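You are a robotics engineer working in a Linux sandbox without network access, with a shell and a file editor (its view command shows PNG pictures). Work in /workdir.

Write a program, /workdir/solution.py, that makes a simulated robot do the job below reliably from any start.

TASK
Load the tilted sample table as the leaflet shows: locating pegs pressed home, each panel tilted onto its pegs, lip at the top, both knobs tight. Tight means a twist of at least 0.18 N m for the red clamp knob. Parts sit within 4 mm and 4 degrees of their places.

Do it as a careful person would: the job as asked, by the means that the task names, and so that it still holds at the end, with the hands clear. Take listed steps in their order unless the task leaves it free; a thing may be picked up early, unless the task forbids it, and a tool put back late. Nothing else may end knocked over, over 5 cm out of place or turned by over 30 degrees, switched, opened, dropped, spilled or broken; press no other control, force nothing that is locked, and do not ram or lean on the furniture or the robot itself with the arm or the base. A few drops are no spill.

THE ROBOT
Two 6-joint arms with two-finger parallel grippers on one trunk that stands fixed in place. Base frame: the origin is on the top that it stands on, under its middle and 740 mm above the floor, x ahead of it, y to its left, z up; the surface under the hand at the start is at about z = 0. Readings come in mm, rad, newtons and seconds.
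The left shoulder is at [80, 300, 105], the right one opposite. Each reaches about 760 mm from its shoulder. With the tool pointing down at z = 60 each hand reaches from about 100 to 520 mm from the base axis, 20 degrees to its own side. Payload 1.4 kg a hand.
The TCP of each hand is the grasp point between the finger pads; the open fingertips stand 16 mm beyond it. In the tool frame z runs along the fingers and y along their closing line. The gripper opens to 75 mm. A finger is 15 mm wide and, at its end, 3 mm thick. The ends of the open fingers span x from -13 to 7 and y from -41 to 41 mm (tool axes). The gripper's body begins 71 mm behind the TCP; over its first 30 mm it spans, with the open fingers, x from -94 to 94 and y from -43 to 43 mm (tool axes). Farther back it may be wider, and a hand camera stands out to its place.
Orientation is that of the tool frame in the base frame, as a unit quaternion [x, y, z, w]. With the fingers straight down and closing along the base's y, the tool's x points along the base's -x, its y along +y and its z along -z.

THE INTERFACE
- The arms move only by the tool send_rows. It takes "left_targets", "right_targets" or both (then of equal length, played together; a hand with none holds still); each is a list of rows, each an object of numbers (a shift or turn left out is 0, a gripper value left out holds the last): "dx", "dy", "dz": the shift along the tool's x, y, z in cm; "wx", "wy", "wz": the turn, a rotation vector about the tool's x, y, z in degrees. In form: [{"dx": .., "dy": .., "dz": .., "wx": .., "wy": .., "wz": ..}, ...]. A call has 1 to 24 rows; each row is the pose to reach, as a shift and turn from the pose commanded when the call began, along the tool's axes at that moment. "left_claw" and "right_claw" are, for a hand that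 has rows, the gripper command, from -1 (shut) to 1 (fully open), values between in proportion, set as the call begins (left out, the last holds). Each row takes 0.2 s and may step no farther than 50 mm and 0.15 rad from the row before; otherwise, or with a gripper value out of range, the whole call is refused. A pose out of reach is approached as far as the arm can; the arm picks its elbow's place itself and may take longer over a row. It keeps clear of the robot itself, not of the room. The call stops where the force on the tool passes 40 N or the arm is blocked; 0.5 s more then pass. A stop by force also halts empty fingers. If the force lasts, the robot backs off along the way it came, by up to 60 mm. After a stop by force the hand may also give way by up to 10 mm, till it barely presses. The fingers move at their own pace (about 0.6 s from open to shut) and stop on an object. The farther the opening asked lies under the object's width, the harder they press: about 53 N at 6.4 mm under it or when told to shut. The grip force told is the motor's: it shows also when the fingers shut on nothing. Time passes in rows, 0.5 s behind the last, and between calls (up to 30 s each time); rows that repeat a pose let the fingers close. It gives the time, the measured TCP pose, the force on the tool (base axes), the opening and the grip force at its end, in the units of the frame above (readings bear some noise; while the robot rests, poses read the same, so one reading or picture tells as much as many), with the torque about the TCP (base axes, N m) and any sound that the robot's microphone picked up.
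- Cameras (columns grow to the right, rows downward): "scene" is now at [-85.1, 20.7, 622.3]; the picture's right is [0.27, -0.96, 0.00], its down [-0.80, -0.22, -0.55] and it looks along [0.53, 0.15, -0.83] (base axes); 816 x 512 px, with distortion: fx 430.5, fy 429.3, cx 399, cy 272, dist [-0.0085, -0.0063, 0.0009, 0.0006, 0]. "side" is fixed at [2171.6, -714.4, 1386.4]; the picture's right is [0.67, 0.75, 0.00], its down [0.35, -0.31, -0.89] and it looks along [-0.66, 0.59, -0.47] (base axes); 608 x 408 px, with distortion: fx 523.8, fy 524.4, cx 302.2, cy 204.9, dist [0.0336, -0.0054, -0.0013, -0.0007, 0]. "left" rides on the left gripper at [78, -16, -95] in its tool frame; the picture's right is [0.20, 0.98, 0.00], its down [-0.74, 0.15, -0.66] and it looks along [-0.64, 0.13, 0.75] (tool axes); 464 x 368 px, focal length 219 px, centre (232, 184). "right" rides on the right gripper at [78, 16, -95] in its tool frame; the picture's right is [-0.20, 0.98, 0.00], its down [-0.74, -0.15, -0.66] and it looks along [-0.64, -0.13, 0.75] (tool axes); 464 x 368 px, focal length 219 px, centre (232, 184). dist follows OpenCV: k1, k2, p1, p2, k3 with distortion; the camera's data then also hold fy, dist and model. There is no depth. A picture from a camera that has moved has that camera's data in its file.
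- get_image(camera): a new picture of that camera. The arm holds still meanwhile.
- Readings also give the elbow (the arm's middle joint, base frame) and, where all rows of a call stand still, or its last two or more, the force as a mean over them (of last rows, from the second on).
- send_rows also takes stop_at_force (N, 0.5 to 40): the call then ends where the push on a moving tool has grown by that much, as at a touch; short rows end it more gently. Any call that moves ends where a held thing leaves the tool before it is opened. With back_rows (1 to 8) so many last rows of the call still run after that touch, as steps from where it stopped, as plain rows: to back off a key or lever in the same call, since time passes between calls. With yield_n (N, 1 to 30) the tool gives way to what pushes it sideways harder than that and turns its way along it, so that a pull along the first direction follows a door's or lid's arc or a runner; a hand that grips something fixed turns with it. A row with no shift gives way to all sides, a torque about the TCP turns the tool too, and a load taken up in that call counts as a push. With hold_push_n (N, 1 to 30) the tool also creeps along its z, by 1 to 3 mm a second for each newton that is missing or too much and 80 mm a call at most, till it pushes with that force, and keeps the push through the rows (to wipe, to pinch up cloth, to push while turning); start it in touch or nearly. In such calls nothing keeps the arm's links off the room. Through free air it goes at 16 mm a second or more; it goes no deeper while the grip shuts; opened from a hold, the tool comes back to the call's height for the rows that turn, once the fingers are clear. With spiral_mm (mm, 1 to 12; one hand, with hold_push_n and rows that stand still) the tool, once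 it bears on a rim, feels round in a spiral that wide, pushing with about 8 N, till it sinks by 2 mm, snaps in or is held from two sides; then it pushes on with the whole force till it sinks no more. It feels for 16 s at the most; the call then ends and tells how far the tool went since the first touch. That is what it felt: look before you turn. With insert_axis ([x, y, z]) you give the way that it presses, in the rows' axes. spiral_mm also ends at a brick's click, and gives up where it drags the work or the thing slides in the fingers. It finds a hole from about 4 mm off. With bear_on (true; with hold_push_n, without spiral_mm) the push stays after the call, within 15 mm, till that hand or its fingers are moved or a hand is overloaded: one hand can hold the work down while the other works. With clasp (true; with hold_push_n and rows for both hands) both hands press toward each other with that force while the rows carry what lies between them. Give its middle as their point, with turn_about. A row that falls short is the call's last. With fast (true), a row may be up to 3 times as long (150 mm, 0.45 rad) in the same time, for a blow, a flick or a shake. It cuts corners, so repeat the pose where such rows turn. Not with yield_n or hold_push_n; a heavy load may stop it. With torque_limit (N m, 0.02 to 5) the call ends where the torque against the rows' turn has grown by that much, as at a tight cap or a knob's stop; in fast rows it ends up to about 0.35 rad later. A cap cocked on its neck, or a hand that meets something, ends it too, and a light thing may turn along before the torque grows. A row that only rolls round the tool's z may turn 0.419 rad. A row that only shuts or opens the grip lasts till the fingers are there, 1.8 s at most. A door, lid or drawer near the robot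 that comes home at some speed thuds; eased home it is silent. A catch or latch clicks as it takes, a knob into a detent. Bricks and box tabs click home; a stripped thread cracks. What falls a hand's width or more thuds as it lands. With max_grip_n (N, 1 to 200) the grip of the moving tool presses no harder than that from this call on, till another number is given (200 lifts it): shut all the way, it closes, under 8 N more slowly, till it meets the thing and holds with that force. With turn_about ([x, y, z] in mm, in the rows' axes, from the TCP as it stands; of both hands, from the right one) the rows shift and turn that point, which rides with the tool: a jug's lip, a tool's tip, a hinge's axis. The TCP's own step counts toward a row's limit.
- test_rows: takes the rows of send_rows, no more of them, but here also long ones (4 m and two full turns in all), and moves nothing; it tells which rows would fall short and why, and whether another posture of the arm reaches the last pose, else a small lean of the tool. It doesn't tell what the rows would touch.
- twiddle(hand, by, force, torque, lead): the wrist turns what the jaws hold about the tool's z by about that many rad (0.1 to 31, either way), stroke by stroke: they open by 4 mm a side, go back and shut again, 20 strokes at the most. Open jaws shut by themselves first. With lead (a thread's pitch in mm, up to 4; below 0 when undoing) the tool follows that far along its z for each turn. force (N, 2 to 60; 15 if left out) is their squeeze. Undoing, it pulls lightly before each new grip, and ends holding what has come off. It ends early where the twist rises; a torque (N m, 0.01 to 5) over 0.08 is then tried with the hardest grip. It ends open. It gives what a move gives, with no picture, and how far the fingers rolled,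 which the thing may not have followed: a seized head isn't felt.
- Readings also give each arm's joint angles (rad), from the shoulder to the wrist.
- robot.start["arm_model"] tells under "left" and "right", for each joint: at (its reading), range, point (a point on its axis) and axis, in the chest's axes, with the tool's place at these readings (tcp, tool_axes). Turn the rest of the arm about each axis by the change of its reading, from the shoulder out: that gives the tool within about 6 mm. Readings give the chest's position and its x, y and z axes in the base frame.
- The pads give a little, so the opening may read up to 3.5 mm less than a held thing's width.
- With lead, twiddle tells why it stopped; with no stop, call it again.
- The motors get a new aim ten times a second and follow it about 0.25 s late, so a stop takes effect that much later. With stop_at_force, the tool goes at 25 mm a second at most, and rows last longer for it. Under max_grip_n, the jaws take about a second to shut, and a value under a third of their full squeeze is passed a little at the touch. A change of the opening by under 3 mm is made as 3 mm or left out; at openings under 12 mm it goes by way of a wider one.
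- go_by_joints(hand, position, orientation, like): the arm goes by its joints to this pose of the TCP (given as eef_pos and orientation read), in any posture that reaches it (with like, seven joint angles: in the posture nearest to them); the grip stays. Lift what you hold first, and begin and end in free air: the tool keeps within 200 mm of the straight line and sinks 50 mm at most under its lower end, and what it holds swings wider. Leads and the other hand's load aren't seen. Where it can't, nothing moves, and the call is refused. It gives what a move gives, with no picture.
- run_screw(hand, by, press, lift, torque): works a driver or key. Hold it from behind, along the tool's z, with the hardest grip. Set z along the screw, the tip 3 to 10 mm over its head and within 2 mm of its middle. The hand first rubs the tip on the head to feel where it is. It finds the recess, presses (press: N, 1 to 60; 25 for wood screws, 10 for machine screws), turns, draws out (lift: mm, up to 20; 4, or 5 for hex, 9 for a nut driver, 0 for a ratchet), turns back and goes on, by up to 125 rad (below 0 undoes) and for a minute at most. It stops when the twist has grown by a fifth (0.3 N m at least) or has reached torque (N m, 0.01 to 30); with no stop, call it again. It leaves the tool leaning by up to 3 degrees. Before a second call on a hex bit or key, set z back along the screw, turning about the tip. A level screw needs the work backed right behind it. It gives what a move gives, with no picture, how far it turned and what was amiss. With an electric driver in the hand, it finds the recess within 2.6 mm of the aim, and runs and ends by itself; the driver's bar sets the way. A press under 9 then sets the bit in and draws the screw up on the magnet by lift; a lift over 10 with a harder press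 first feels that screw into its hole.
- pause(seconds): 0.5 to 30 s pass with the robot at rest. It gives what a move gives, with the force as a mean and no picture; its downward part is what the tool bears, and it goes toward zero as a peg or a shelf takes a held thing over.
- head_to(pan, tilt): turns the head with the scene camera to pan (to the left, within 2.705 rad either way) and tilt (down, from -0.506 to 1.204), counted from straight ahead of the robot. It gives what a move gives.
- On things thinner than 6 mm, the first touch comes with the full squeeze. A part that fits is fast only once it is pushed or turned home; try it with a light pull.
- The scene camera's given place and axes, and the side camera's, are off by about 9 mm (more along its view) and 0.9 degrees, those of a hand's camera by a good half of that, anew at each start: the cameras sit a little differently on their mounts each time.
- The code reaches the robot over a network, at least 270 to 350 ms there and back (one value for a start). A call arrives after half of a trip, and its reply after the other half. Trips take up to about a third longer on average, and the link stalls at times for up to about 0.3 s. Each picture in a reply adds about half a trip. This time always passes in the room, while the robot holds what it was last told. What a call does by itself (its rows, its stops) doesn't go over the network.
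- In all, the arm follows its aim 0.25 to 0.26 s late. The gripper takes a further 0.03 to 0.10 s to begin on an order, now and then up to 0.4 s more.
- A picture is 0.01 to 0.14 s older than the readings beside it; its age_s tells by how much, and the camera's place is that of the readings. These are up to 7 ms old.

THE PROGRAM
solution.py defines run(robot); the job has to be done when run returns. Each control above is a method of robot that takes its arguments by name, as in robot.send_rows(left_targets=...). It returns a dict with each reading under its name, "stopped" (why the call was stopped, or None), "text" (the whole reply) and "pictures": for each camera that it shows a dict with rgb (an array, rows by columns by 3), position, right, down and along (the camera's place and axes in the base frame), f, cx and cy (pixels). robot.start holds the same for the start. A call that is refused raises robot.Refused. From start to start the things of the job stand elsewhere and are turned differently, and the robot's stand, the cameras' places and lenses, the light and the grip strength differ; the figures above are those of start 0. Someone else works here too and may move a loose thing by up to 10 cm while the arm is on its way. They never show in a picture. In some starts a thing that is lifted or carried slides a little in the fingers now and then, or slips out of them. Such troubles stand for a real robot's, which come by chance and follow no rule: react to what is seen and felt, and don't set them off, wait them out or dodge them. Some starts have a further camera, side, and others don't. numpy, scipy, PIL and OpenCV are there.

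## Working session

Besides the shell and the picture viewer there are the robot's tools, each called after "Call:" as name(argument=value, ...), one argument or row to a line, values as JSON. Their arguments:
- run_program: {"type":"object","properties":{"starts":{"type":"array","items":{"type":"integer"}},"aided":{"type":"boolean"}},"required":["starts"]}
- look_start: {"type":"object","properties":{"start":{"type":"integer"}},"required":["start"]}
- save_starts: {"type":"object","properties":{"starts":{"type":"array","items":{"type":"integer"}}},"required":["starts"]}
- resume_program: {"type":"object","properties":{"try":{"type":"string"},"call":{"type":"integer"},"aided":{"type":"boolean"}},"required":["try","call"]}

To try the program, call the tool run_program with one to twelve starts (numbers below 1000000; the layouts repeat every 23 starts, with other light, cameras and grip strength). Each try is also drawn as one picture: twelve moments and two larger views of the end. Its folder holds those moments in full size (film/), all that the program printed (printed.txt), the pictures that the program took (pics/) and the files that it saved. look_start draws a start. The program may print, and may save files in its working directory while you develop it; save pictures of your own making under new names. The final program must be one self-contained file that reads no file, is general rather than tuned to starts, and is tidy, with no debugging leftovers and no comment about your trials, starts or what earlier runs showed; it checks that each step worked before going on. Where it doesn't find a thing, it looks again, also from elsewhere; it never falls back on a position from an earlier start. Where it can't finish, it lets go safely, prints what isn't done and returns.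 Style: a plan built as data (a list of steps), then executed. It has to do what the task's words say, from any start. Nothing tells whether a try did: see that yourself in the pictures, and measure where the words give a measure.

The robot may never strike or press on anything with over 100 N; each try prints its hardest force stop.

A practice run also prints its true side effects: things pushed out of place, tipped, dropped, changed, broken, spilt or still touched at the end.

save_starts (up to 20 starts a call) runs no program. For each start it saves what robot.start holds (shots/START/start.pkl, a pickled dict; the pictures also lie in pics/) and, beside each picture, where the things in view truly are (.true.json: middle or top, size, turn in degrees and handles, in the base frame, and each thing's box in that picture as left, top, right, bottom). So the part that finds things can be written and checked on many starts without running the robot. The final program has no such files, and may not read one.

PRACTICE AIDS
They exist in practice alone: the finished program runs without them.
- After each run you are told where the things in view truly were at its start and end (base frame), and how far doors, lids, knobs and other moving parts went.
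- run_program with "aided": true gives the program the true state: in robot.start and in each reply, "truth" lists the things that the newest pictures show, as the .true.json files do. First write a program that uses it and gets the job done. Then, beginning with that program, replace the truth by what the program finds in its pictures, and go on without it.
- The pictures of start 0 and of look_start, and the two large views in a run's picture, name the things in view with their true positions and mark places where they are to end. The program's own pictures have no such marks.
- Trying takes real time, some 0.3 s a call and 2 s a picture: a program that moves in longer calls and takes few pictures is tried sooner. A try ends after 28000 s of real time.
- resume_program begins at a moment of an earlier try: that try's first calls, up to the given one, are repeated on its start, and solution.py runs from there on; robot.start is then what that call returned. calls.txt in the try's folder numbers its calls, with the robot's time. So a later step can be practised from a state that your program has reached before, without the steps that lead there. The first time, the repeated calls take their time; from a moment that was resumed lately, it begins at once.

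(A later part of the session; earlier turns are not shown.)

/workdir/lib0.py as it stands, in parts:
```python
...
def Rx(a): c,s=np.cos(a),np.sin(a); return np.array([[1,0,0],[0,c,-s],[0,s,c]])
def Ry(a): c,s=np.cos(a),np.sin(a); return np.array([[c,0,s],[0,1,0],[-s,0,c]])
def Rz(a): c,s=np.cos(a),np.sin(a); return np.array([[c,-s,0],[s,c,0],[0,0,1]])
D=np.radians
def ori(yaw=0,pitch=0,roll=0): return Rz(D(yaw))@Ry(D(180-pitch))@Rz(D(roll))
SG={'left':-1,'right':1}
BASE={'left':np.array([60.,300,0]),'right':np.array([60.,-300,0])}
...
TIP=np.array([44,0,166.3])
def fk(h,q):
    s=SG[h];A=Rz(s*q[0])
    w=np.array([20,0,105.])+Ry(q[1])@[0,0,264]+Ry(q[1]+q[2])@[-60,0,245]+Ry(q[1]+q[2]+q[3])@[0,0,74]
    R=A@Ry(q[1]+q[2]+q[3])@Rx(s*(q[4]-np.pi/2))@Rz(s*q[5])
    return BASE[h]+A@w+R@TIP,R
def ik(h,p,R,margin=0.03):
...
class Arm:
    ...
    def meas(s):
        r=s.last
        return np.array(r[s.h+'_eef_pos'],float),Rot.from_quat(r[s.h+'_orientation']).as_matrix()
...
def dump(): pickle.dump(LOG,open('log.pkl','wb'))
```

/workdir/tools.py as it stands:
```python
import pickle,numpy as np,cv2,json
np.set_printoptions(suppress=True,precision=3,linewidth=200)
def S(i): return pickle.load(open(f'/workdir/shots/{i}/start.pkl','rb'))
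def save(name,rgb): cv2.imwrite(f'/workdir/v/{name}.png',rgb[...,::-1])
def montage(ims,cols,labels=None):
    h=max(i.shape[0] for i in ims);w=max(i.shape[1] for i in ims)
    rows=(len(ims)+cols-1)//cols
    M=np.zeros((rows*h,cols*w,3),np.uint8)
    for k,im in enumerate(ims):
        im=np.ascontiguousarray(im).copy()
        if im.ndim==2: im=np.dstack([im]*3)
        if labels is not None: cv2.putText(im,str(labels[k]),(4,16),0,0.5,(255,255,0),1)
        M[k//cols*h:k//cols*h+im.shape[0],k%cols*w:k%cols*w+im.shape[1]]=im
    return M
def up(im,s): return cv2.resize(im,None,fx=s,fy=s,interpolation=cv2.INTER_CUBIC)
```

View /workdir/v/m.png

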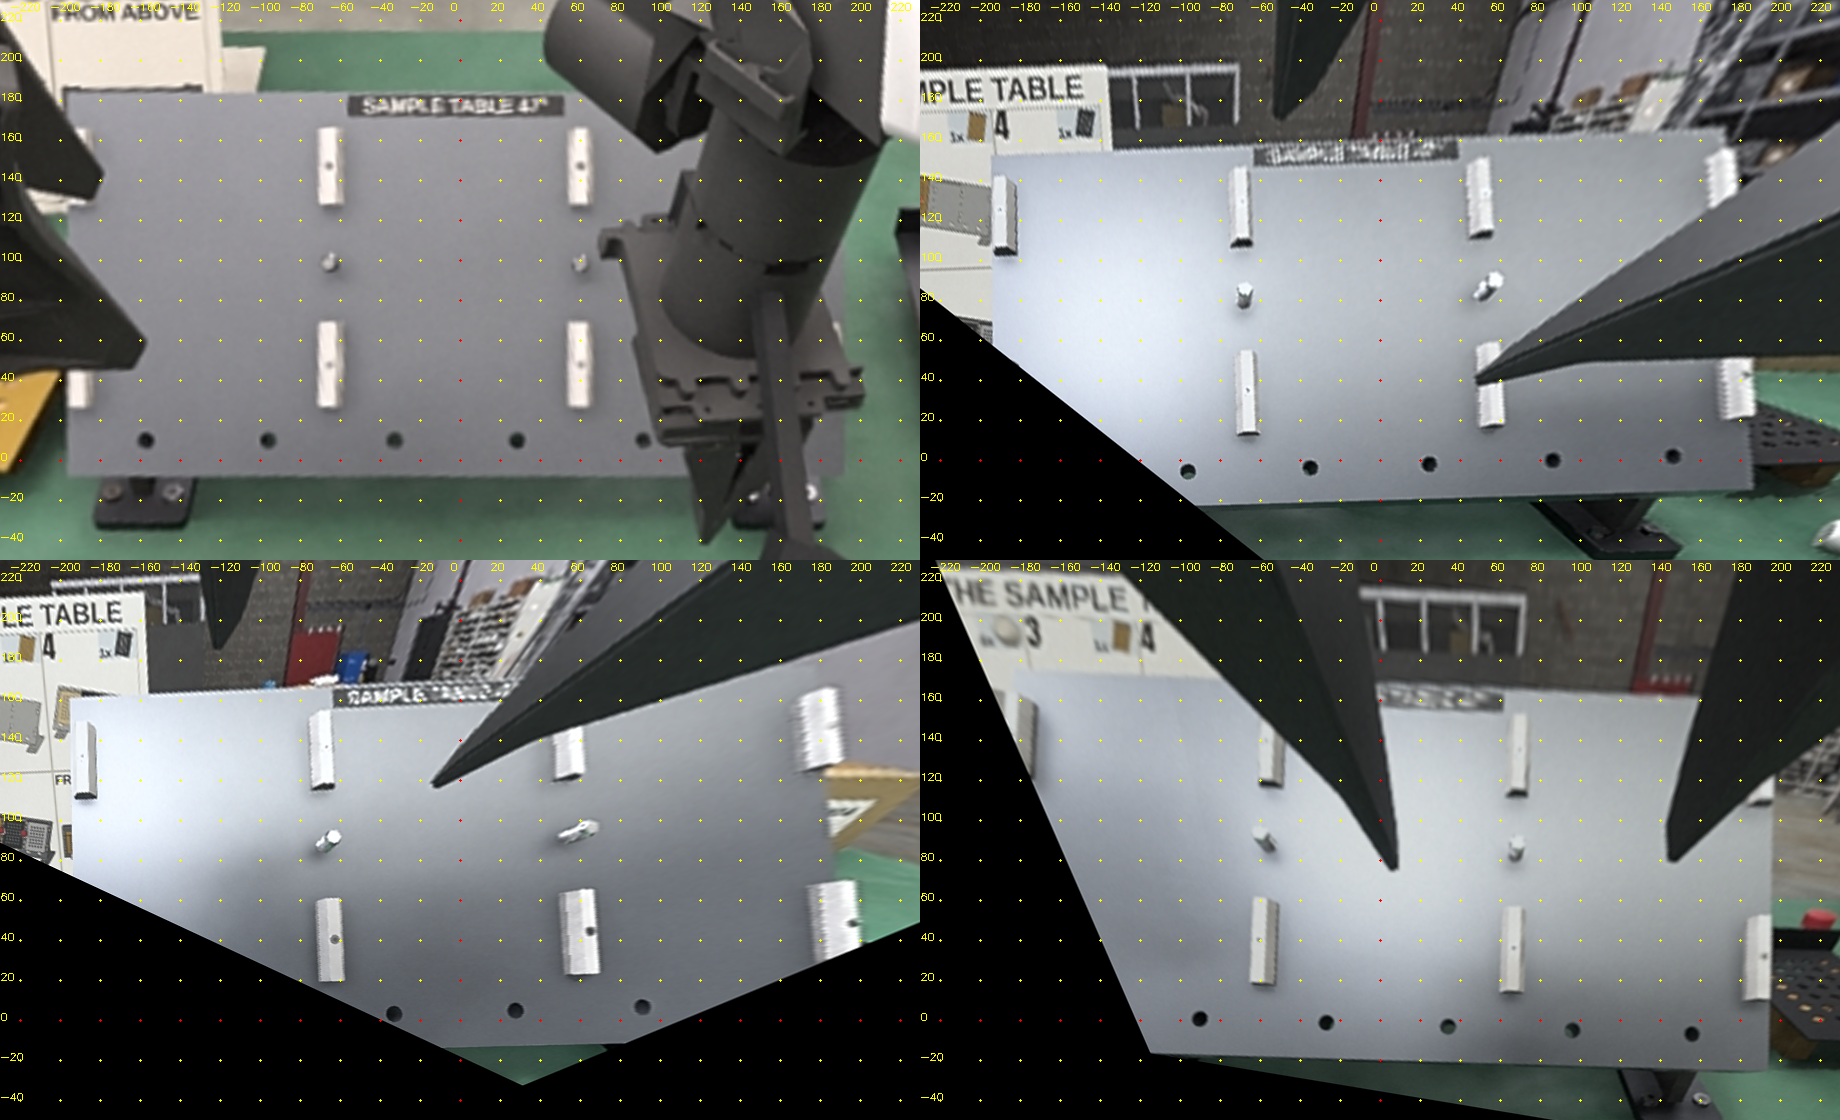

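```bash
cd /workdir; cat > vis0.py <<'E'
from lib0 import *
from scipy.optimize import least_squares
from scipy import ndimage as ndi
F=219.1;C0=np.array([232.,184.])
def T(R=np.eye(3),p=(0,0,0)):
    M=np.eye(4);M[:3,:3]=R;M[:3,3]=p;return M
def ap(M,P): return np.asarray(P,float)@M[:3,:3].T+M[:3,3]
def ex(x): return T(Rot.from_rotvec(x[3:]).as_matrix(),x[:3])
def lg(M): return np.r_[M[:3,3],Rot.from_matrix(M[:3,:3]).as_rotvec()]
inv=np.linalg.inv
def camT(c):
    R=np.c_[c['right'],c['down'],c['along']];u,_,v=np.linalg.svd(R);return T(u@v,c['position'])
def proj(P): return P[...,:2]/np.maximum(P[...,2:],1)*F+C0
def samp(im,uv): return cv2.remap(im,uv[...,0].astype('f4'),uv[...,1].astype('f4'),cv2.INTER_LINEAR,borderMode=cv2.BORDER_REPLICATE)
def tableT(x,y,z,yaw,tilt=47):
    return T(Rz(yaw)@Rz(-np.pi/2)@Rx(D(tilt)),(x,y,z))
# parts of the picture that the open gripper may cover
FM={'right':np.array([(40,368),(45,310),(100,225),(150,150),(190,150),(205,275),(300,285),(272,125),(315,120),(464,240),(464,368)])}
FM['left']=FM['right']*[-1,1]+[464,0]
def free(h):
    m=np.ones((368,464),'u1');cv2.fillPoly(m,[FM[h].astype('i4')],0);return m
def search(im,uv,n,r,sign):
    s=np.arange(-r-1.5,r+1.6,.5)
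    pr=samp(im,uv[:,None]+n[:,None]*s[:,None])
    g=(pr[:,4:]+pr[:,3:-1]-pr[:,1:-3]-pr[:,:-4])/3;s=s[2:-2]
    lum=g.mean(-1)
    e=np.where(sign[:,None]==0,np.sqrt((g**2).mean(-1)+2*((g-lum[...,None])**2).mean(-1)),lum*sign[:,None])
    k=np.argmax((np.sqrt(np.maximum(e,0))*np.exp(-.5*(s/r)**2))[:,1:-1]*((e[:,1:-1]>=e[:,2:])&(e[:,1:-1]>=e[:,:-2])),1)+1;i=np.arange(len(k))
    a,b,c=e[i,k-1],e[i,k],e[i,k+1]
    d=s[k]+.5*np.clip(.5*(a-c)/np.minimum(a-2*b+c,-1e-3),-.5,.5)
    return d,np.where((b>=a)&(b>=c),b,0)
G0=dict(h1=31,h2=92.5,h3=154,hr=4,r1=61.7,r2=185,rw=5.5,rt=2.5,rh=6,a0=16,a1=58,b0=117,b1=155,w=192,lo=-18,hi=173)
def table_edges(g,eye):
    """points, tangents (outside lies to the right seen from the camera), polarity, kind"""
    P=[];Tn=[];S=[];K=[]
    def seg(a,b,n,s,k):
        t=(np.arange(n)+.5)[:,None]/n;t=.08+.84*t
        P.append(a+(b-a)*t);Tn.append(np.tile((b-a)/np.linalg.norm(b-a),(n,1)));S.extend([s]*n);K.extend([k]*n)
    t=np.arange(12)*np.pi/6;c=np.c_[np.cos(t),np.sin(t),0*t]
    for u in ('h1','h2','h3'):
        for s in (1,-1):
            P.append([s*g[u],0,0]+g['hr']*c);Tn.append(np.c_[-c[:,1],c[:,0],0*t]);S.extend([1]*12);K.extend([0]*12)
    Q=np.array([[-g['w'],g['lo'],0],[g['w'],g['lo'],0],[g['w'],g['hi'],0],[-g['w'],g['hi'],0]],float)
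    for i,n in enumerate((40,16,30,16)): seg(Q[i],Q[(i+1)%4],n,0,1)
    for u in (-g['r2'],-g['r1'],g['r1'],g['r2']):
        for a,b in ((g['a0'],g['a1']),(g['b0'],g['b1'])):
            B=np.array([[u-g['rw'],a,0],[u+g['rw'],a,0],[u+g['rw'],b,0],[u-g['rw'],b,0]],float)
            H=np.array([[u-g['rt'],a,g['rh']],[u+g['rt'],a,g['rh']],[u+g['rt'],b,g['rh']],[u-g['rt'],b,g['rh']]],float)
            for i,n in enumerate((2,6,2,6)):
                j=(i+1)%4
                vis=np.cross(B[j]-B[i],H[i]-B[i])@(eye-B[i])>0
                E=B if vis and n==6 else H
                seg(E[i],E[j],n,-1,2)
    return np.vstack(P),np.vstack(Tn),np.array(S),np.array(K)
def match(im,mask,M,P,Tn,S,r):
    X=ap(M,P);uv=proj(X);t=proj(X+Tn@M[:3,:3].T*.1)-uv;t/=np.linalg.norm(t,axis=1)[:,None]+1e-9
    n=np.c_[-t[:,1],t[:,0]]
    ok=(X[:,2]>20)&(uv>3).all(1)&(uv<[460,364]).all(1)
    ok[ok]=mask[uv[ok,1].astype(int),uv[ok,0].astype(int)]>0
    d,e=search(im,uv,n,r,S)
    ok&=e>4
    return ok,uv+n*d[:,None],n,np.clip(e/15,0,1)
def track(im,mask,M,g,rs=(8,6,4,3,2,2)):
    for r in rs:
        P,Tn,S,K=table_edges(g,inv(M)[:3,3])
        ok,uv,n,w=match(im,mask,M,P,Tn,S,r)
        f=lambda x:np.r_[(((proj(ap(M@ex(x),P[ok]))-uv[ok])*n[ok]).sum(1))*w[ok],x[:3]/30,x[3:]/.1]
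        s=least_squares(f,np.zeros(6),loss='cauchy',f_scale=r/5,x_scale=[1,1,1,.005,.005,.005]);M=M@ex(s.x)
    return M,ok,uv,n,w,s.fun[:-6]
def coarse(im,mask,M,g):
    s=1.5;u=np.arange(-360,360,s);v=np.arange(-90,250,s);U,V=np.meshgrid(u,v)
    uv=proj(ap(M,np.dstack([U,V,0*U+1])));R=np.log(samp(im.mean(-1),uv)+12)
    ok=cv2.remap(mask,uv[...,0].astype('f4'),uv[...,1].astype('f4'),0)>0
    def disc(r): k=np.arange(-8,9)*s;return (np.hypot(*np.meshgrid(k,k))<=r).astype('u1')
    B=cv2.GaussianBlur(R,(0,0),1)
    cl=cv2.morphologyEx(B,cv2.MORPH_CLOSE,np.ones((1,11)));c2=cv2.morphologyEx(B,cv2.MORPH_CLOSE,np.ones((11,1)))
    hole=np.clip((np.minimum(cl,c2)-B)/.5,0,1)*ok
    bar=np.clip(cv2.blur(cv2.morphologyEx(B,cv2.MORPH_TOPHAT,np.ones((1,15))),(3,17))/.3,0,1)*ok
    hole=cv2.GaussianBlur(cv2.dilate(hole,disc(4)),(0,0),1.5);bar=cv2.GaussianBlur(cv2.dilate(bar,disc(3)),(0,0),1.5)
    pts=[(hole,k*g[h],0) for h in('h1','h2','h3') for k in(1,-1)]+[(bar,k*g[h],y) for h in('r1','r2') for k in(1,-1) for y in (37,136)]
    best=(-1,)
    nu,nv=int(240/s),int(120/s)
    for a in D(np.arange(-8,8.1,1)):
      for su in (.92,.96,1,1.04,1.08):
        for sv in (.88,.94,1,1.06,1.12):
            A=Rz(a)[:2,:2]@np.diag([su,sv]);sc=0
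            for m,x,y in pts:
                x,y=A@[x,y];i=int(round((x+360-120)/s));j=int(round((y+90-60)/s));j=max(j,0)
                sc=sc+m[j:j+nv,i:i+nu]
            k=np.unravel_index(sc.argmax(),sc.shape)
            if sc[k]>best[0]: best=(sc[k],A,np.array([k[1]*s-120,k[0]*s-60]))
    P=np.array([(x,y,0) for m,x,y in pts]);Q=np.c_[P[:,:2]@best[1].T+best[2],P[:,2]]
    uv=proj(ap(M,Q));vis=(uv>0).all(1)&(uv<[464,368]).all(1)
    s=least_squares(lambda x:np.r_[(proj(ap(M@ex(x),P))-uv)[vis].ravel(),x[:3]/50,x[3:]/.05],np.zeros(6),x_scale=[1,1,1,.005,.005,.005])
    return M@ex(s.x),best[0]
def draw(rgb,M,P,s=2,col=(255,0,0),extra=None):
    im=cv2.resize(rgb,None,fx=s,fy=s,interpolation=cv2.INTER_CUBIC)
    X=ap(M,P)
    for p in (proj(X[X[:,2]>10])+.5)*s-.5:
        if 0<=p[0]<im.shape[1]-1 and 0<=p[1]<im.shape[0]-1: cv2.circle(im,(int(round(p[0])),int(round(p[1]))),1,col,-1)
    return im
E
cat > g.py <<'E'
from tools import *
from vis0 import *
L=pickle.load(open('runs/005_start12/log.pkl','rb'))
TT=tableT(380,50,65,0);out=[];ims=[]
for t,r in L[:32]:
    h,c=list(r['pictures'].items())[0];im=c['rgb'].astype('f4');M0=inv(camT(c))@TT
    M,sc=coarse(im,free(h),M0,G0);M,ok,uv,n,w,res=track(im,free(h),M,G0)
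    W=camT(c)@M;d=lg(inv(TT)@W)
    print(h,round(float(sc),1),ok.sum(),np.median(abs(res)).round(2),d[:3].round(1),np.degrees(d[3:]).round(1))
    out.append((h,c,r['state'],M));ims.append(draw(c['rgb'],M,table_edges(G0,inv(M)[:3,3])[0],1)[:290])
pickle.dump(out,open('fit12.pkl','wb'))
save('m',montage(ims[::2],4,range(0,32,2)))
E
time python3 g.py
```

```text
left 7.1 155 0.32 [0.8 4.7 0.4] [-2.5 -1.4  1.2]
left 9.3 188 0.25 [-1.5  6.9 -2. ] [-1.4 -0.2  2.5]
left 10.9 221 0.31 [-0.7  1.7  1. ] [-1.6 -0.7  2. ]
left 7.1 148 0.49 [-0.7  4.1 -1.7] [-1.5 -1.   1.9]
left 11.2 232 0.34 [-1.7 -0.5  1.2] [-2.2 -0.5  1.8]
left 11.3 247 0.32 [-1.1 -0.6  0.4] [-2.1 -0.8  1.9]
left 6.9 167 0.29 [-3.8 -2.  -1.8] [-3.  -0.6  1.7]
left 7.8 152 0.34 [-1.4 -2.1 -1.1] [-2.1 -0.2  2.2]
left 9.7 210 0.27 [-6.6  0.9 -1.8] [-1.4 -0.2  2.4]
left 9.4 187 0.43 [-0.8 -1.8  2.6] [-2.8 -1.2  1.6]
left 4.8 78 0.27 [-4.4  5.3  0.3] [-2.5  0.   2.5]
left 9.2 161 0.5 [-4.8  1.2 -2.3] [-2.1 -0.5  2.2]
left 8.2 170 0.4 [-124.7   -4.9    2.4] [-2.9 -1.8  1.7]
left 9.3 163 0.39 [-3.7  0.  -0.3] [-2.2 -0.8  2. ]
left 6.1 149 0.34 [-6.2 -0.3 -1.1] [-2.3 -0.2  2.3]
left 5.6 127 0.27 [-123.    -7.1   -4.1] [-0.9 -0.9  2.3]
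left 7.6 126 0.32 [ 1.4 -2.4  3.5] [ 1.  -1.1  3. ]
left 8.0 169 0.23 [-0.4 -9.5 -0.4] [-2.2  0.5  1.9]
right 6.5 150 0.33 [-119.6    3.6    2. ] [-1.   1.2 -1.2]
right 4.8 127 0.25 [8.7 3.9 0.3] [-0.4  0.8 -1.7]
right 11.9 230 0.42 [2.6 2.  4.1] [-0.4  0.8 -1.5]
right 8.1 177 0.41 [ 2.6 -1.4  3.3] [-1.5  0.7 -1.4]
right 6.9 126 0.3 [1.2 0.2 3.8] [-1.1  1.1 -1.7]
right 7.6 182 0.38 [2.2 0.4 4.1] [-1.3  1.  -1.3]
right 5.6 68 0.55 [-11.5  -3.2 -14.9] [ 7.1  3.9 -5.8]
right 10.0 226 0.33 [ 4.3 -4.2  2.5] [-1.3  1.  -1.4]
right 8.7 199 0.43 [ 4.4 -1.7  1.9] [-1.   0.7 -1.6]
right 8.3 180 0.3 [ 3.1 -2.1  1.9] [-1.4  0.7 -1.6]
right 5.0 93 0.39 [1.6 2.6 2.3] [-0.9  0.3 -2. ]
right 6.8 164 0.34 [ 3.9 -2.7  4.1] [-1.4  0.9 -1.5]
right 5.1 101 0.46 [  1.3   0.5 -14.2] [-1.5 -6.7 -1.6]
right 7.9 158 0.29 [122.5  -7.4  -2.9] [-0.1 -0.  -1.7]
real	0m4.324s
user	0m4.223s
sys	0m0.242s
```

View /workdir/v/m.png

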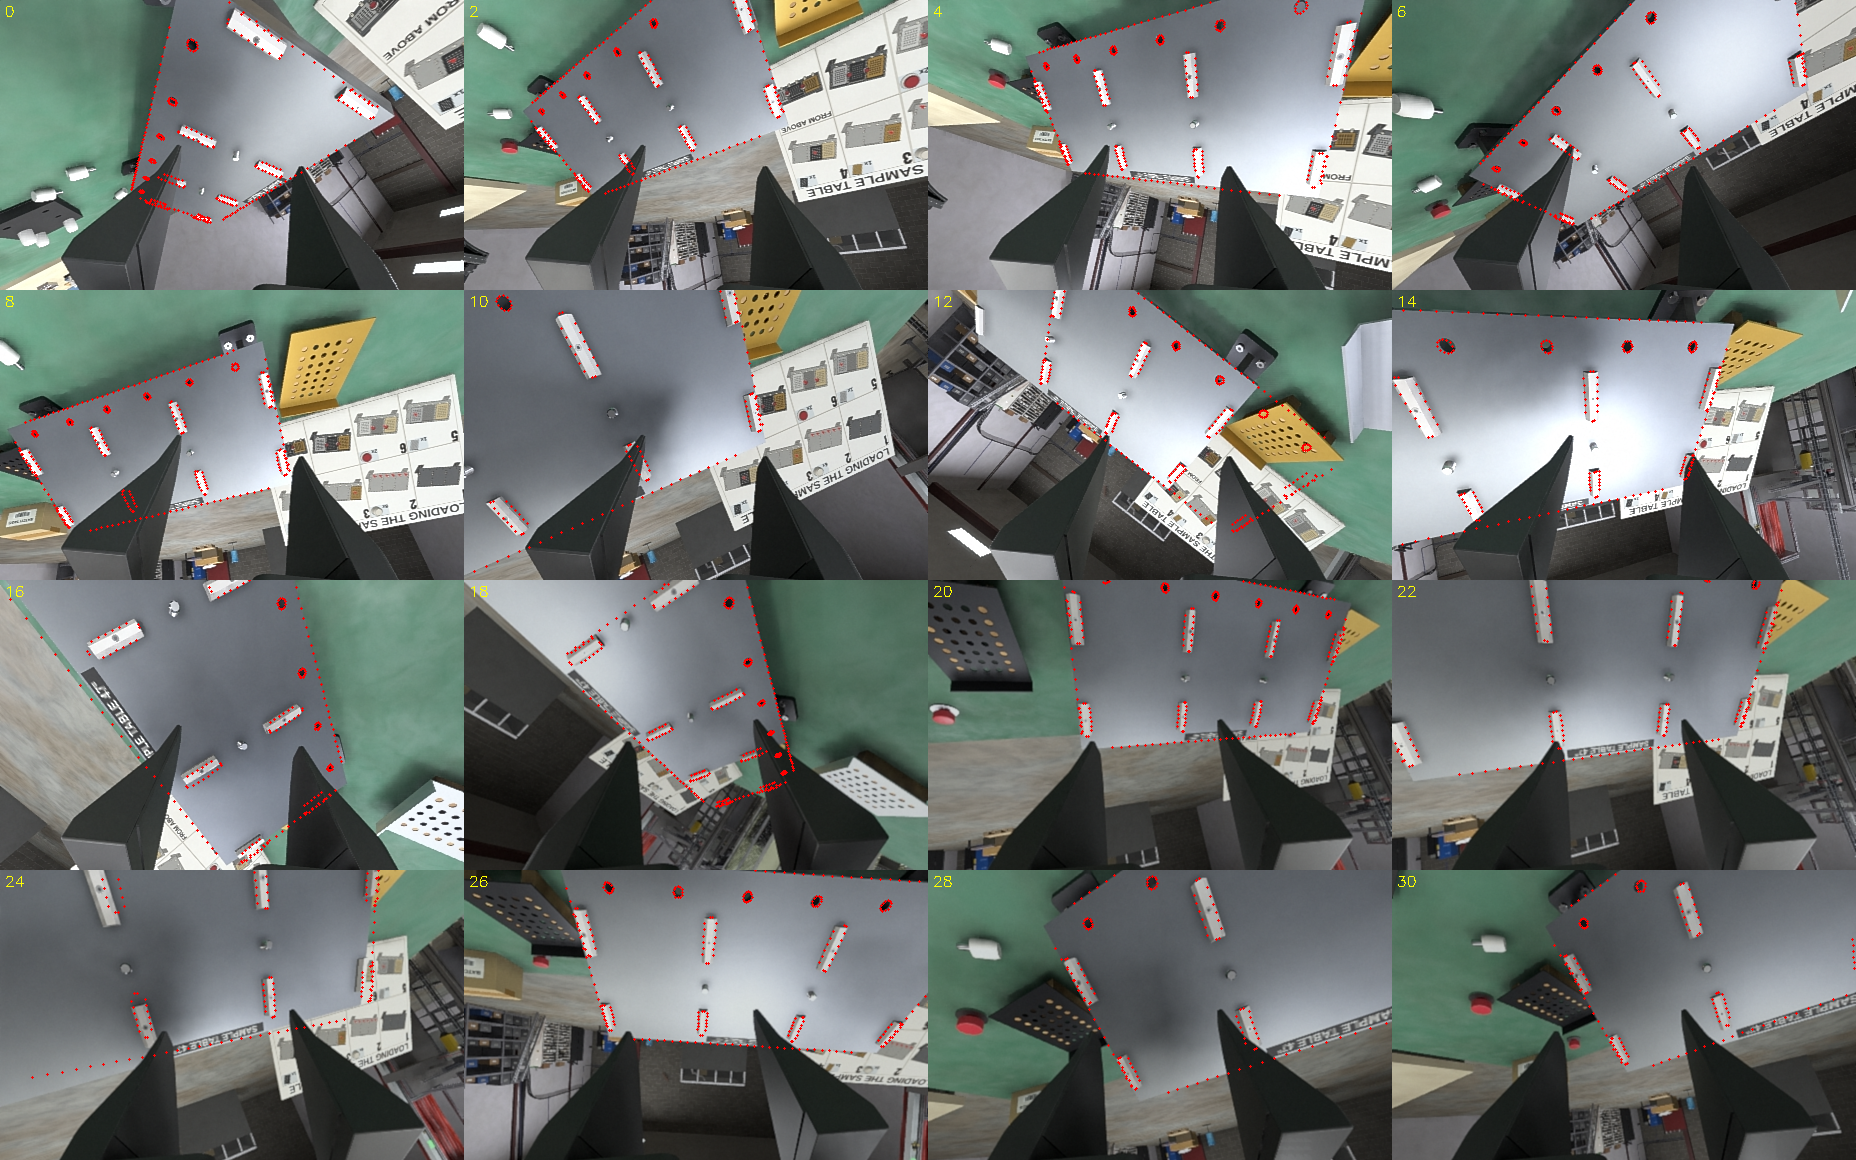

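```bash
cd /workdir; cat > g.py <<'E'
from tools import *
from vis0 import *
out=pickle.load(open('fit12.pkl','rb'))
TT=tableT(380,50,65,0)
g=dict(G0)
V=[]
for h in ('left','right'):
    ds=np.array([lg(inv(TT)@camT(c)@M) for hh,c,st,M in out if hh==h]);med=np.median(ds,0)
    for (hh,c,st,M),d in zip([o for o in out if o[0]==h],ds):
        im=c['rgb'].astype('f4')
        if abs(d-med)[:3].max()>9 or abs(d-med)[3:].max()>.025: M=inv(camT(c))@TT@ex(med)
        V.append([h,c,st,track(im,free(h),M,g,(6,4,3,2,2))[0],im])
keys=[k for k in g if k!='h3']
for it in range(7):
    H=np.zeros((len(keys),)*2);b=np.zeros(len(keys));rs=[]
    for v in V:
        h,c,st,M,im=v
        M,ok,uv,n,w,res=track(im,free(h),M,g,(3,2,2));v[3]=M;eye=inv(M)[:3,3]
        def f(x,g): return ((proj(ap(M@ex(x),table_edges(g,eye)[0][ok]))-uv[ok])*n[ok]).sum(1)*w[ok]
        r0=f(np.zeros(6),g);W=1/(1+(r0/.4)**2);rs.append(np.median(abs(r0)))
        A=np.array([(f(np.eye(6)[i]*1e-4,g)-r0)/1e-4 for i in range(6)]).T
        B=np.array([(f(np.zeros(6),{**g,k:g[k]+1e-4})-r0)/1e-4 for k in keys]).T
        Pj=np.diag(W)-(A*W[:,None])@np.linalg.inv(A.T@(A*W[:,None]))@(A*W[:,None]).T
        H+=B.T@Pj@B;b+=B.T@Pj@r0
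    dx=-np.linalg.solve(H,b)
    for k,d in zip(keys,dx): g[k]+=d
    print(np.median(rs).round(3),{k:round(float(v),2) for k,v in g.items()})
for h,c,st,M,im in V:
    d=lg(inv(TT)@camT(c)@M);print(h,d[:3].round(1),np.degrees(d[3:]).round(2))
pickle.dump((g,[v[:4] for v in V]),open('fit12b.pkl','wb'))
E
time python3 g.py
```

```text
0.314 {'h1': 30.69, 'h2': 92.97, 'h3': 154.0, 'hr': 3.89, 'r1': 61.9, 'r2': 185.7, 'rw': 5.55, 'rt': 3.07, 'rh': 5.56, 'a0': 17.3, 'a1': 58.87, 'b0': 117.45, 'b1': 155.13, 'w': 192.61, 'lo': -17.83, 'hi': 173.01}
0.238 {'h1': 30.53, 'h2': 93.14, 'h3': 154.0, 'hr': 3.88, 'r1': 61.99, 'r2': 186.08, 'rw': 5.57, 'rt': 3.17, 'rh': 5.65, 'a0': 17.5, 'a1': 59.08, 'b0': 117.52, 'b1': 155.11, 'w': 192.97, 'lo': -17.79, 'hi': 172.97}
0.197 {'h1': 30.47, 'h2': 93.18, 'h3': 154.0, 'hr': 3.87, 'r1': 62.03, 'r2': 186.25, 'rw': 5.57, 'rt': 3.25, 'rh': 5.67, 'a0': 17.56, 'a1': 59.14, 'b0': 117.52, 'b1': 155.08, 'w': 193.1, 'lo': -17.77, 'hi': 172.89}
0.196 {'h1': 30.44, 'h2': 93.19, 'h3': 154.0, 'hr': 3.87, 'r1': 62.04, 'r2': 186.32, 'rw': 5.55, 'rt': 3.31, 'rh': 5.68, 'a0': 17.58, 'a1': 59.15, 'b0': 117.52, 'b1': 155.06, 'w': 193.16, 'lo': -17.77, 'hi': 172.85}
0.194 {'h1': 30.43, 'h2': 93.19, 'h3': 154.0, 'hr': 3.86, 'r1': 62.06, 'r2': 186.36, 'rw': 5.52, 'rt': 3.39, 'rh': 5.67, 'a0': 17.58, 'a1': 59.16, 'b0': 117.54, 'b1': 155.09, 'w': 193.21, 'lo': -17.77, 'hi': 172.85}
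0.194 {'h1': 30.42, 'h2': 93.19, 'h3': 154.0, 'hr': 3.86, 'r1': 62.07, 'r2': 186.39, 'rw': 5.49, 'rt': 3.43, 'rh': 5.67, 'a0': 17.58, 'a1': 59.16, 'b0': 117.54, 'b1': 155.1, 'w': 193.24, 'lo': -17.77, 'hi': 172.86}
0.193 {'h1': 30.42, 'h2': 93.19, 'h3': 154.0, 'hr': 3.86, 'r1': 62.08, 'r2': 186.4, 'rw': 5.46, 'rt': 3.46, 'rh': 5.67, 'a0': 17.58, 'a1': 59.16, 'b0': 117.55, 'b1': 155.12, 'w': 193.26, 'lo': -17.77, 'hi': 172.88}
left [ 1.3  4.3 -1.5] [-1.71 -1.19  1.33]
left [-0.4  6.3 -2.7] [-1.54 -0.07  2.33]
left [0.1 1.2 0.1] [-1.53 -0.52  1.9 ]
left [-0.5  3.8 -2.8] [-1.52 -1.04  1.7 ]
left [-0.7 -1.  -0.7] [-2.31 -0.67  1.87]
left [-0.9 -0.9 -0.1] [-2.01 -0.65  1.91]
left [-3.3 -1.5 -5.2] [-2.09 -0.58  1.63]
left [-1.6 -2.  -2.2] [-2.23 -0.4   1.93]
left [-6.4  0.6 -2.1] [-1.45  0.15  2.3 ]
left [ 0.  -1.6  0.2] [-2.32 -1.15  1.61]
left [-4.2  3.9 -2.1] [-0.87 -0.51  2.19]
left [-4.3  1.1 -3.6] [-1.63 -0.63  2.19]
left [ 0.4 -0.6  1.9] [-1.93 -1.31  1.85]
left [-3.4 -0.1 -2.1] [-1.68 -0.44  2.14]
left [-6.4 -0.5 -3. ] [-1.54 -0.38  2.22]
left [ 0.3 -2.7 -3. ] [-1.31 -0.47  2.02]
left [ 1.8 -3.5  2. ] [-1.51 -0.45  2.37]
left [-0.1 -9.4  0.2] [-2.65 -0.24  2.12]
right [4.8 0.7 0.3] [-1.4   0.73 -1.38]
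right [8.5 3.8 0.6] [-0.66  0.53 -1.67]
right [2.4 1.7 3.6] [-0.43  0.63 -1.5 ]
right [ 2.4 -1.9  1. ] [-0.87  1.03 -1.43]
right [0.7 0.3 1.2] [-0.63  0.95 -1.55]
right [1.9 0.1 2.3] [-0.59  0.93 -1.31]
right [-1.6 -0.9  2.1] [-0.25  0.88 -1.44]
right [ 4.  -4.1  0.6] [-0.8   1.11 -1.31]
right [ 4.3 -1.7  0. ] [-0.74  0.87 -1.51]
right [ 3.2 -2.1 -0.4] [-0.67  0.84 -1.62]
right [1.3 0.9 1.2] [-0.54  0.1  -1.5 ]
right [ 3.7 -2.5  1.3] [-0.67  0.88 -1.47]
right [ 1.9 -0.   0.6] [-0.62  0.13 -1.54]
right [-1.6 -4.  -0.7] [-0.55  0.9  -1.61]
real	0m11.374s
user	0m11.411s
sys	0m0.144s
```

```bash
cd /workdir; cat >> vis0.py <<'E'
MOUNT={'left':np.array([[0.2025,-0.7382,-0.6434],[0.9792,0.1529,0.1330],[0,-0.6570,0.7539]]),'right':np.array([[-0.2025,-0.7382,-0.6434],[0.9792,-0.1529,-0.1330],[0,-0.6570,0.7539]])}
for h in MOUNT:
    u,_,v=np.linalg.svd(MOUNT[h]);MOUNT[h]=u@v
def chain(h,q):
    s=SG[h];A=Rz(s*q[0]);y=A[:,1]
    p2=BASE[h]+A@[20,0,105.];p3=p2+A@Ry(q[1])@[0,0,264];p4=p3+A@Ry(q[1]+q[2])@[-60,0,245]
    R4=A@Ry(q[1]+q[2]+q[3]);p5=p4+R4@[0,0,74];R=R4@Rx(s*(q[4]-np.pi/2))@Rz(s*q[5])
    return np.array([BASE[h],p2,p3,p4,p5,p5]),np.array([[0,0,s],y,y,y,s*R4[:,0],s*R[:,2]]),T(R,p5+R@TIP),R4
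def gravity(h,q):
    P,A,M,R4=chain(h,q)
    ms=[(1,1.47,(P[1]+P[2])/2),(2,.98,(P[2]+P[3])/2),(3,.47,P[3]+R4@[-50,0,60]),(4,.4,P[4]),(5,.8,ap(M,[-40,0,-85]))]
    return np.array([sum(m*9.81e-3*np.cross(c-P[j],[0,0,-1])@A[j] for k,m,c in ms if k>=j) for j in range(6)])
E
cat > g.py <<'E'
from tools import *
from vis0 import *
g,V=pickle.load(open('fit12b.pkl','rb'))
data=[]
s0=S(12);prev={h:np.delete(s0[h+'_joint angles'],2) for h in SG}
X={}
for h in SG:
    X[h]=T(MOUNT[h],np.mean([Rot.from_quat(st[h+'_orientation']).as_matrix().T@(c['position']-st[h+'_eef_pos']) for hh,c,st,M in V if hh==h],0))
for h,c,st,M in V:
    W=camT(c)@inv(X[h]);q=ik(h,W[:3,3],W[:3,:3],-1);qs=np.delete(st[h+'_joint angles'],2)
    P=table_edges(g,inv(M)[:3,3])[0];uv=proj(ap(M,P));ok=(uv>0).all(1)&(uv<[464,300]).all(1)
    data.append((h,q,gravity(h,q),np.sign(qs-prev[h]),M,P[ok][::6],uv[ok][::6]));prev[h]=qs
    if len(data)%6==0: print(((q-qs)*1000).round(1),data[-1][2].round(2))
def res(x,use):
    TT=tableT(380+x[0],50+x[1],65+x[2],x[3],47+np.degrees(x[4]));r=[]
    for h,q,tau,sg,M,P,uv in data:
        y=x[6:36] if h=='left' else x[36:66]
        qq=q+y[6:12]+use[0]*y[12:18]*tau+use[1]*y[18:24]*sg+use[2]*y[24:30]*np.tanh(tau/.1)
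        C=chain(h,qq)[2]@X[h]@ex(y[:6])
        r.append((proj(ap(inv(C)@TT,P*(1+x[5])))-uv).ravel())
    return r
sig=np.r_[50,50,20,.1,.001,.05,np.tile(np.r_[[4]*3,[.008]*3,[.03]*6,[.01]*6,[.01]*6,[.01]*6],2)]
for use in ((0,0,0),(1,0,0),(1,1,0),(1,0,1),(1,1,1)):
    s=least_squares(lambda z:np.r_[np.concatenate(res(z*sig,use)),z*2],np.zeros(66))
    x=s.x*sig;r=res(x,use)
    print(use,'rms',np.sqrt(np.mean(np.concatenate(r)**2)).round(3),x[:6].round(3))
    for y in (x[6:36],x[36:66]): print('   cam',y[:3].round(1),np.degrees(y[3:6]).round(2),'off',np.degrees(y[6:12]).round(2),'k',np.degrees(y[12:18]).round(2),'dir',np.degrees(y[18:24]).round(2),'sg',np.degrees(y[24:]).round(2))
print(np.array([np.sqrt(np.mean(a**2)) for a in r]).round(2))
E
time python3 g.py
```

```text
[-1.1  0.8 -0.  -0.4 -2.  -0.5] [ 0.    2.91  6.11  1.27  0.07 -0.  ]
[ 1.4 -0.3  0.4 -1.1 -1.  -0.4] [ 0.    5.34  6.47  1.18 -0.14  0.  ]
[ 0.4 -1.9  4.4 -2.6 -1.   0.4] [ 0.    3.49  5.78  1.02 -0.09 -0.02]
[-0.3 -0.9 -0.7  2.2  1.6  2.6] [ 0.    3.98  6.74  1.46  0.03 -0.01]
[ 0.6  0.3 -1.   2.6  1.2  2. ] [ 0.    6.05  6.09  0.76 -0.39  0.  ]
(0, 0, 0) rms 0.646 [ 2.95 -1.81 -5.22 -0.   -0.    0.03]
   cam [-4.6  0.8 -6.9] [-0.23 -0.2   0.15] off [ 0.9   0.04  0.53 -1.17  1.6  -1.46] k [-0. -0.  0.  0. -0. -0.] dir [ 0. -0.  0. -0.  0.  0.] sg [0. 0. 0. 0. 0. 0.]
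   cam [ 3.2  5.9 -2.5] [ 0.07 -0.02 -0.19] off [ 0.22  0.82  0.11 -0.15  0.9  -0.65] k [0. 0. 0. 0. 0. 0.] dir [0. 0. 0. 0. 0. 0.] sg [0. 0. 0. 0. 0. 0.]
(1, 0, 0) rms 0.614 [ 3.8  -2.66 -5.12 -0.01 -0.    0.03]
   cam [-5.   0.1 -6.1] [-0.18 -0.14  0.21] off [ 0.93  0.39 -1.38 -0.63  1.55 -1.46] k [-0.   -0.01  0.21 -0.14  0.17  0.04] dir [ 0.  0.  0. -0. -0.  0.] sg [ 0.  0. -0.  0. -0. -0.]
   cam [ 3.6  4.7 -1.7] [-0.04 -0.09 -0.28] off [ 0.04  0.5   0.37 -0.37  0.79 -0.77] k [ 0.    0.01 -0.04  0.32  0.34  0.02] dir [0. 0. 0. 0. 0. 0.] sg [0. 0. 0. 0. 0. 0.]
(1, 1, 0) rms 0.319 [ 5.32  1.11 -5.04  0.   -0.    0.02]
   cam [-4.6  0.7 -6.5] [-0.24 -0.15  0.18] off [ 0.49  0.23 -0.46 -0.98  1.65 -1.4 ] k [-0.    0.01  0.1   0.01  0.31 -0.02] dir [-0.13 -0.02 -0.01 -0.01 -0.02 -0.13] sg [-0.  0. -0. -0. -0.  0.]
   cam [ 3.9  3.1 -0.2] [-0.11 -0.15 -0.36] off [ 0.23  1.45 -1.12 -0.31  0.71 -0.98] k [ 0.   -0.02  0.04  0.4   0.05  0.02] dir [-0.11 -0.02 -0.   -0.02 -0.01  0.09] sg [0. 0. 0. 0. 0. 0.]
(1, 0, 1) rms 0.598 [ 3.68 -2.74 -4.75 -0.01 -0.    0.02]
   cam [-5.1 -0.  -5.9] [-0.2  -0.13  0.23] off [ 0.94  0.32 -1.27 -0.56  1.53 -1.46] k [ 0.   -0.01  0.21 -0.09 -0.32  0.01] dir [ 0. -0.  0.  0. -0.  0.] sg [-0.    0.02 -0.14 -0.06  0.14  0.1 ]
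   cam [ 3.6  4.8 -1.8] [-0.06 -0.1  -0.28] off [ 0.03  0.45  0.32 -0.29  0.78 -0.76] k [-0.    0.01 -0.05  0.32  0.23  0.01] dir [ 0. -0. -0. -0. -0. -0.] sg [ 0.    0.05  0.04 -0.03  0.03  0.1 ]
(1, 1, 1) rms 0.284 [ 5.24  1.02 -4.67  0.   -0.    0.02]
   cam [-4.8  0.5 -6.1] [-0.27 -0.13  0.21] off [ 0.52  0.15 -0.43 -0.9   1.64 -1.39] k [ 0.    0.02  0.1   0.08 -0.24 -0.01] dir [-0.13 -0.01 -0.01 -0.01 -0.03 -0.13] sg [-0.    0.02 -0.05 -0.1   0.15 -0.11]
   cam [ 3.9  3.2 -0.3] [-0.12 -0.16 -0.37] off [ 0.22  1.33 -1.02 -0.24  0.7  -0.97] k [-0.   -0.02  0.04  0.39 -0.01  0.01] dir [-0.11 -0.02 -0.01 -0.02 -0.01  0.1 ] sg [ 0.    0.15 -0.11 -0.03  0.    0.11]
[0.23 0.23 0.17 0.22 0.16 0.19 0.33 0.34 0.22 0.16 0.49 0.19 0.23 0.2  0.21 0.51 0.45 0.4  0.33 0.24 0.12 0.26 0.34 0.33 0.27 0.26 0.27 0.18 0.5  0.2  0.49 0.37]
real	0m5.291s
user	0m8.431s
sys	0m0.044s
```

```bash
cd /workdir; cat lib0.py > solution.py; cat >> solution.py <<'E'
def run(robot):
    rng=np.random.default_rng(0);log=[]
    for h in ('left','right'):
        A=Arm(robot,h);sg=-SG[h]
        p0,R0=A.meas();qc=ik(h,p0,R0,-1)
        def to(q1,n=None,hold=0):
            nonlocal qc
            p0,R0=fk(h,qc)
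            if n is None:
              n=1
              while True:
                P=[fk(h,qc+(q1-qc)*k/n) for k in range(n+1)]
                if all(np.linalg.norm(a[0]-b[0])<42 and Rot.from_matrix(a[1].T@b[1]).magnitude()<0.135 for a,b in zip(P,P[1:])): break
                n+=1
            P=[fk(h,qc+(q1-qc)*k/n) for k in list(range(1,n+1))+[n]*hold]
            rows=[dict(zip(('dx','dy','dz','wx','wy','wz'),map(float,np.r_[R0.T@(p-p0)/10,np.degrees(Rot.from_matrix(R0.T@R).as_rotvec())]))) for p,R in P]
            r=robot.send_rows(**{h+'_targets':rows});A.last=r
            log.append((h,qc,q1,A.q(),A.meas(),r['time'],r[h+'_ft_force'],r['stopped'],hold));qc=q1
        home=ik(h,[260,330*sg,260],ori(10*sg,50))
        to(home)
        for k in range(12):
            to(home+rng.uniform(-1,1,6)*[.2,.2,.2,.25,.4,.6],hold=k%2*2)
            if k%3==0: to(qc,1)
        for k in range(30):
            to(qc+rng.choice([-1,1],6)*rng.uniform(0,.025,6),1)
        for d in (1,-1):
          for k in range(10): to(qc+d*0.003,1)
    pickle.dump(log,open('log.pkl','wb'))
E
```

```text
(no output)
```

Call:
run_program(
  starts=[3],
)

```text
start 3: the program ran to its end; ended at 170 s after 134 calls; force stops 0; side effects: none; picture: runs/009_start3/film.png
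truly, at the start (base frame, mm): silver sample panel middle [194.0, 399.0, 41.0], turned -81.0 degrees; gold sample panel middle [388.0, 459.0, 41.0], turned -76.0 degrees; black sample panel middle [527.0, -164.0, 41.0], turned -90.0 degrees; white locating peg middle [217.0, -26.0, 10.0], turned 98.0 degrees; white locating peg middle [163.0, -80.0, 10.0], turned 14.0 degrees; white locating peg middle [138.0, -186.0, 10.0], turned 138.0 degrees; white locating peg middle [292.0, -220.0, 25.0], turned -90.0 degrees; white locating peg middle [314.0, -396.0, 10.0], turned -49.0 degrees; white locating peg middle [292.0, -272.0, 25.0], turned -90.0 degrees; red clamp knob middle [413.0, -219.0, 13.0], turned -103.0 degrees; red clamp knob middle [457.0, -348.0, 13.0], turned -97.0 degrees; peg block middle [265.0, -220.0, 10.0], turned -90.0 degrees; panel rest middle [194.0, 399.0, 15.0], turned -81.0 degrees; panel rest middle [527.0, -164.0, 15.0], turned -90.0 degrees; panel rest middle [388.0, 459.0, 15.0], turned -76.0 degrees; batch tag carton middle [700.0, -535.0, 45.0], turned -101.0 degrees
truly, at the end (base frame, mm): silver sample panel middle [194.0, 399.0, 41.0], turned -81.0 degrees; gold sample panel middle [388.0, 459.0, 41.0], turned -76.0 degrees; black sample panel middle [527.0, -164.0, 41.0], turned -90.0 degrees; white locating peg middle [217.0, -26.0, 10.0], turned 98.0 degrees; white locating peg middle [163.0, -80.0, 10.0], turned 14.0 degrees; white locating peg middle [138.0, -186.0, 10.0], turned 138.0 degrees; white locating peg middle [292.0, -220.0, 25.0], turned -90.0 degrees; white locating peg middle [314.0, -396.0, 10.0], turned -49.0 degrees; white locating peg middle [292.0, -272.0, 25.0], turned -90.0 degrees; red clamp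 knob middle [413.0, -219.0, 13.0], turned -103.0 degrees; red clamp knob middle [457.0, -348.0, 13.0], turned -97.0 degrees; peg block middle [265.0, -220.0, 10.0], turned -90.0 degrees; panel rest middle [388.0, 459.0, 15.0], turned -76.0 degrees; panel rest middle [194.0, 399.0, 15.0], turned -81.0 degrees; leaflet middle [678.0, 542.0, 133.0], turned -89.0 degrees
```

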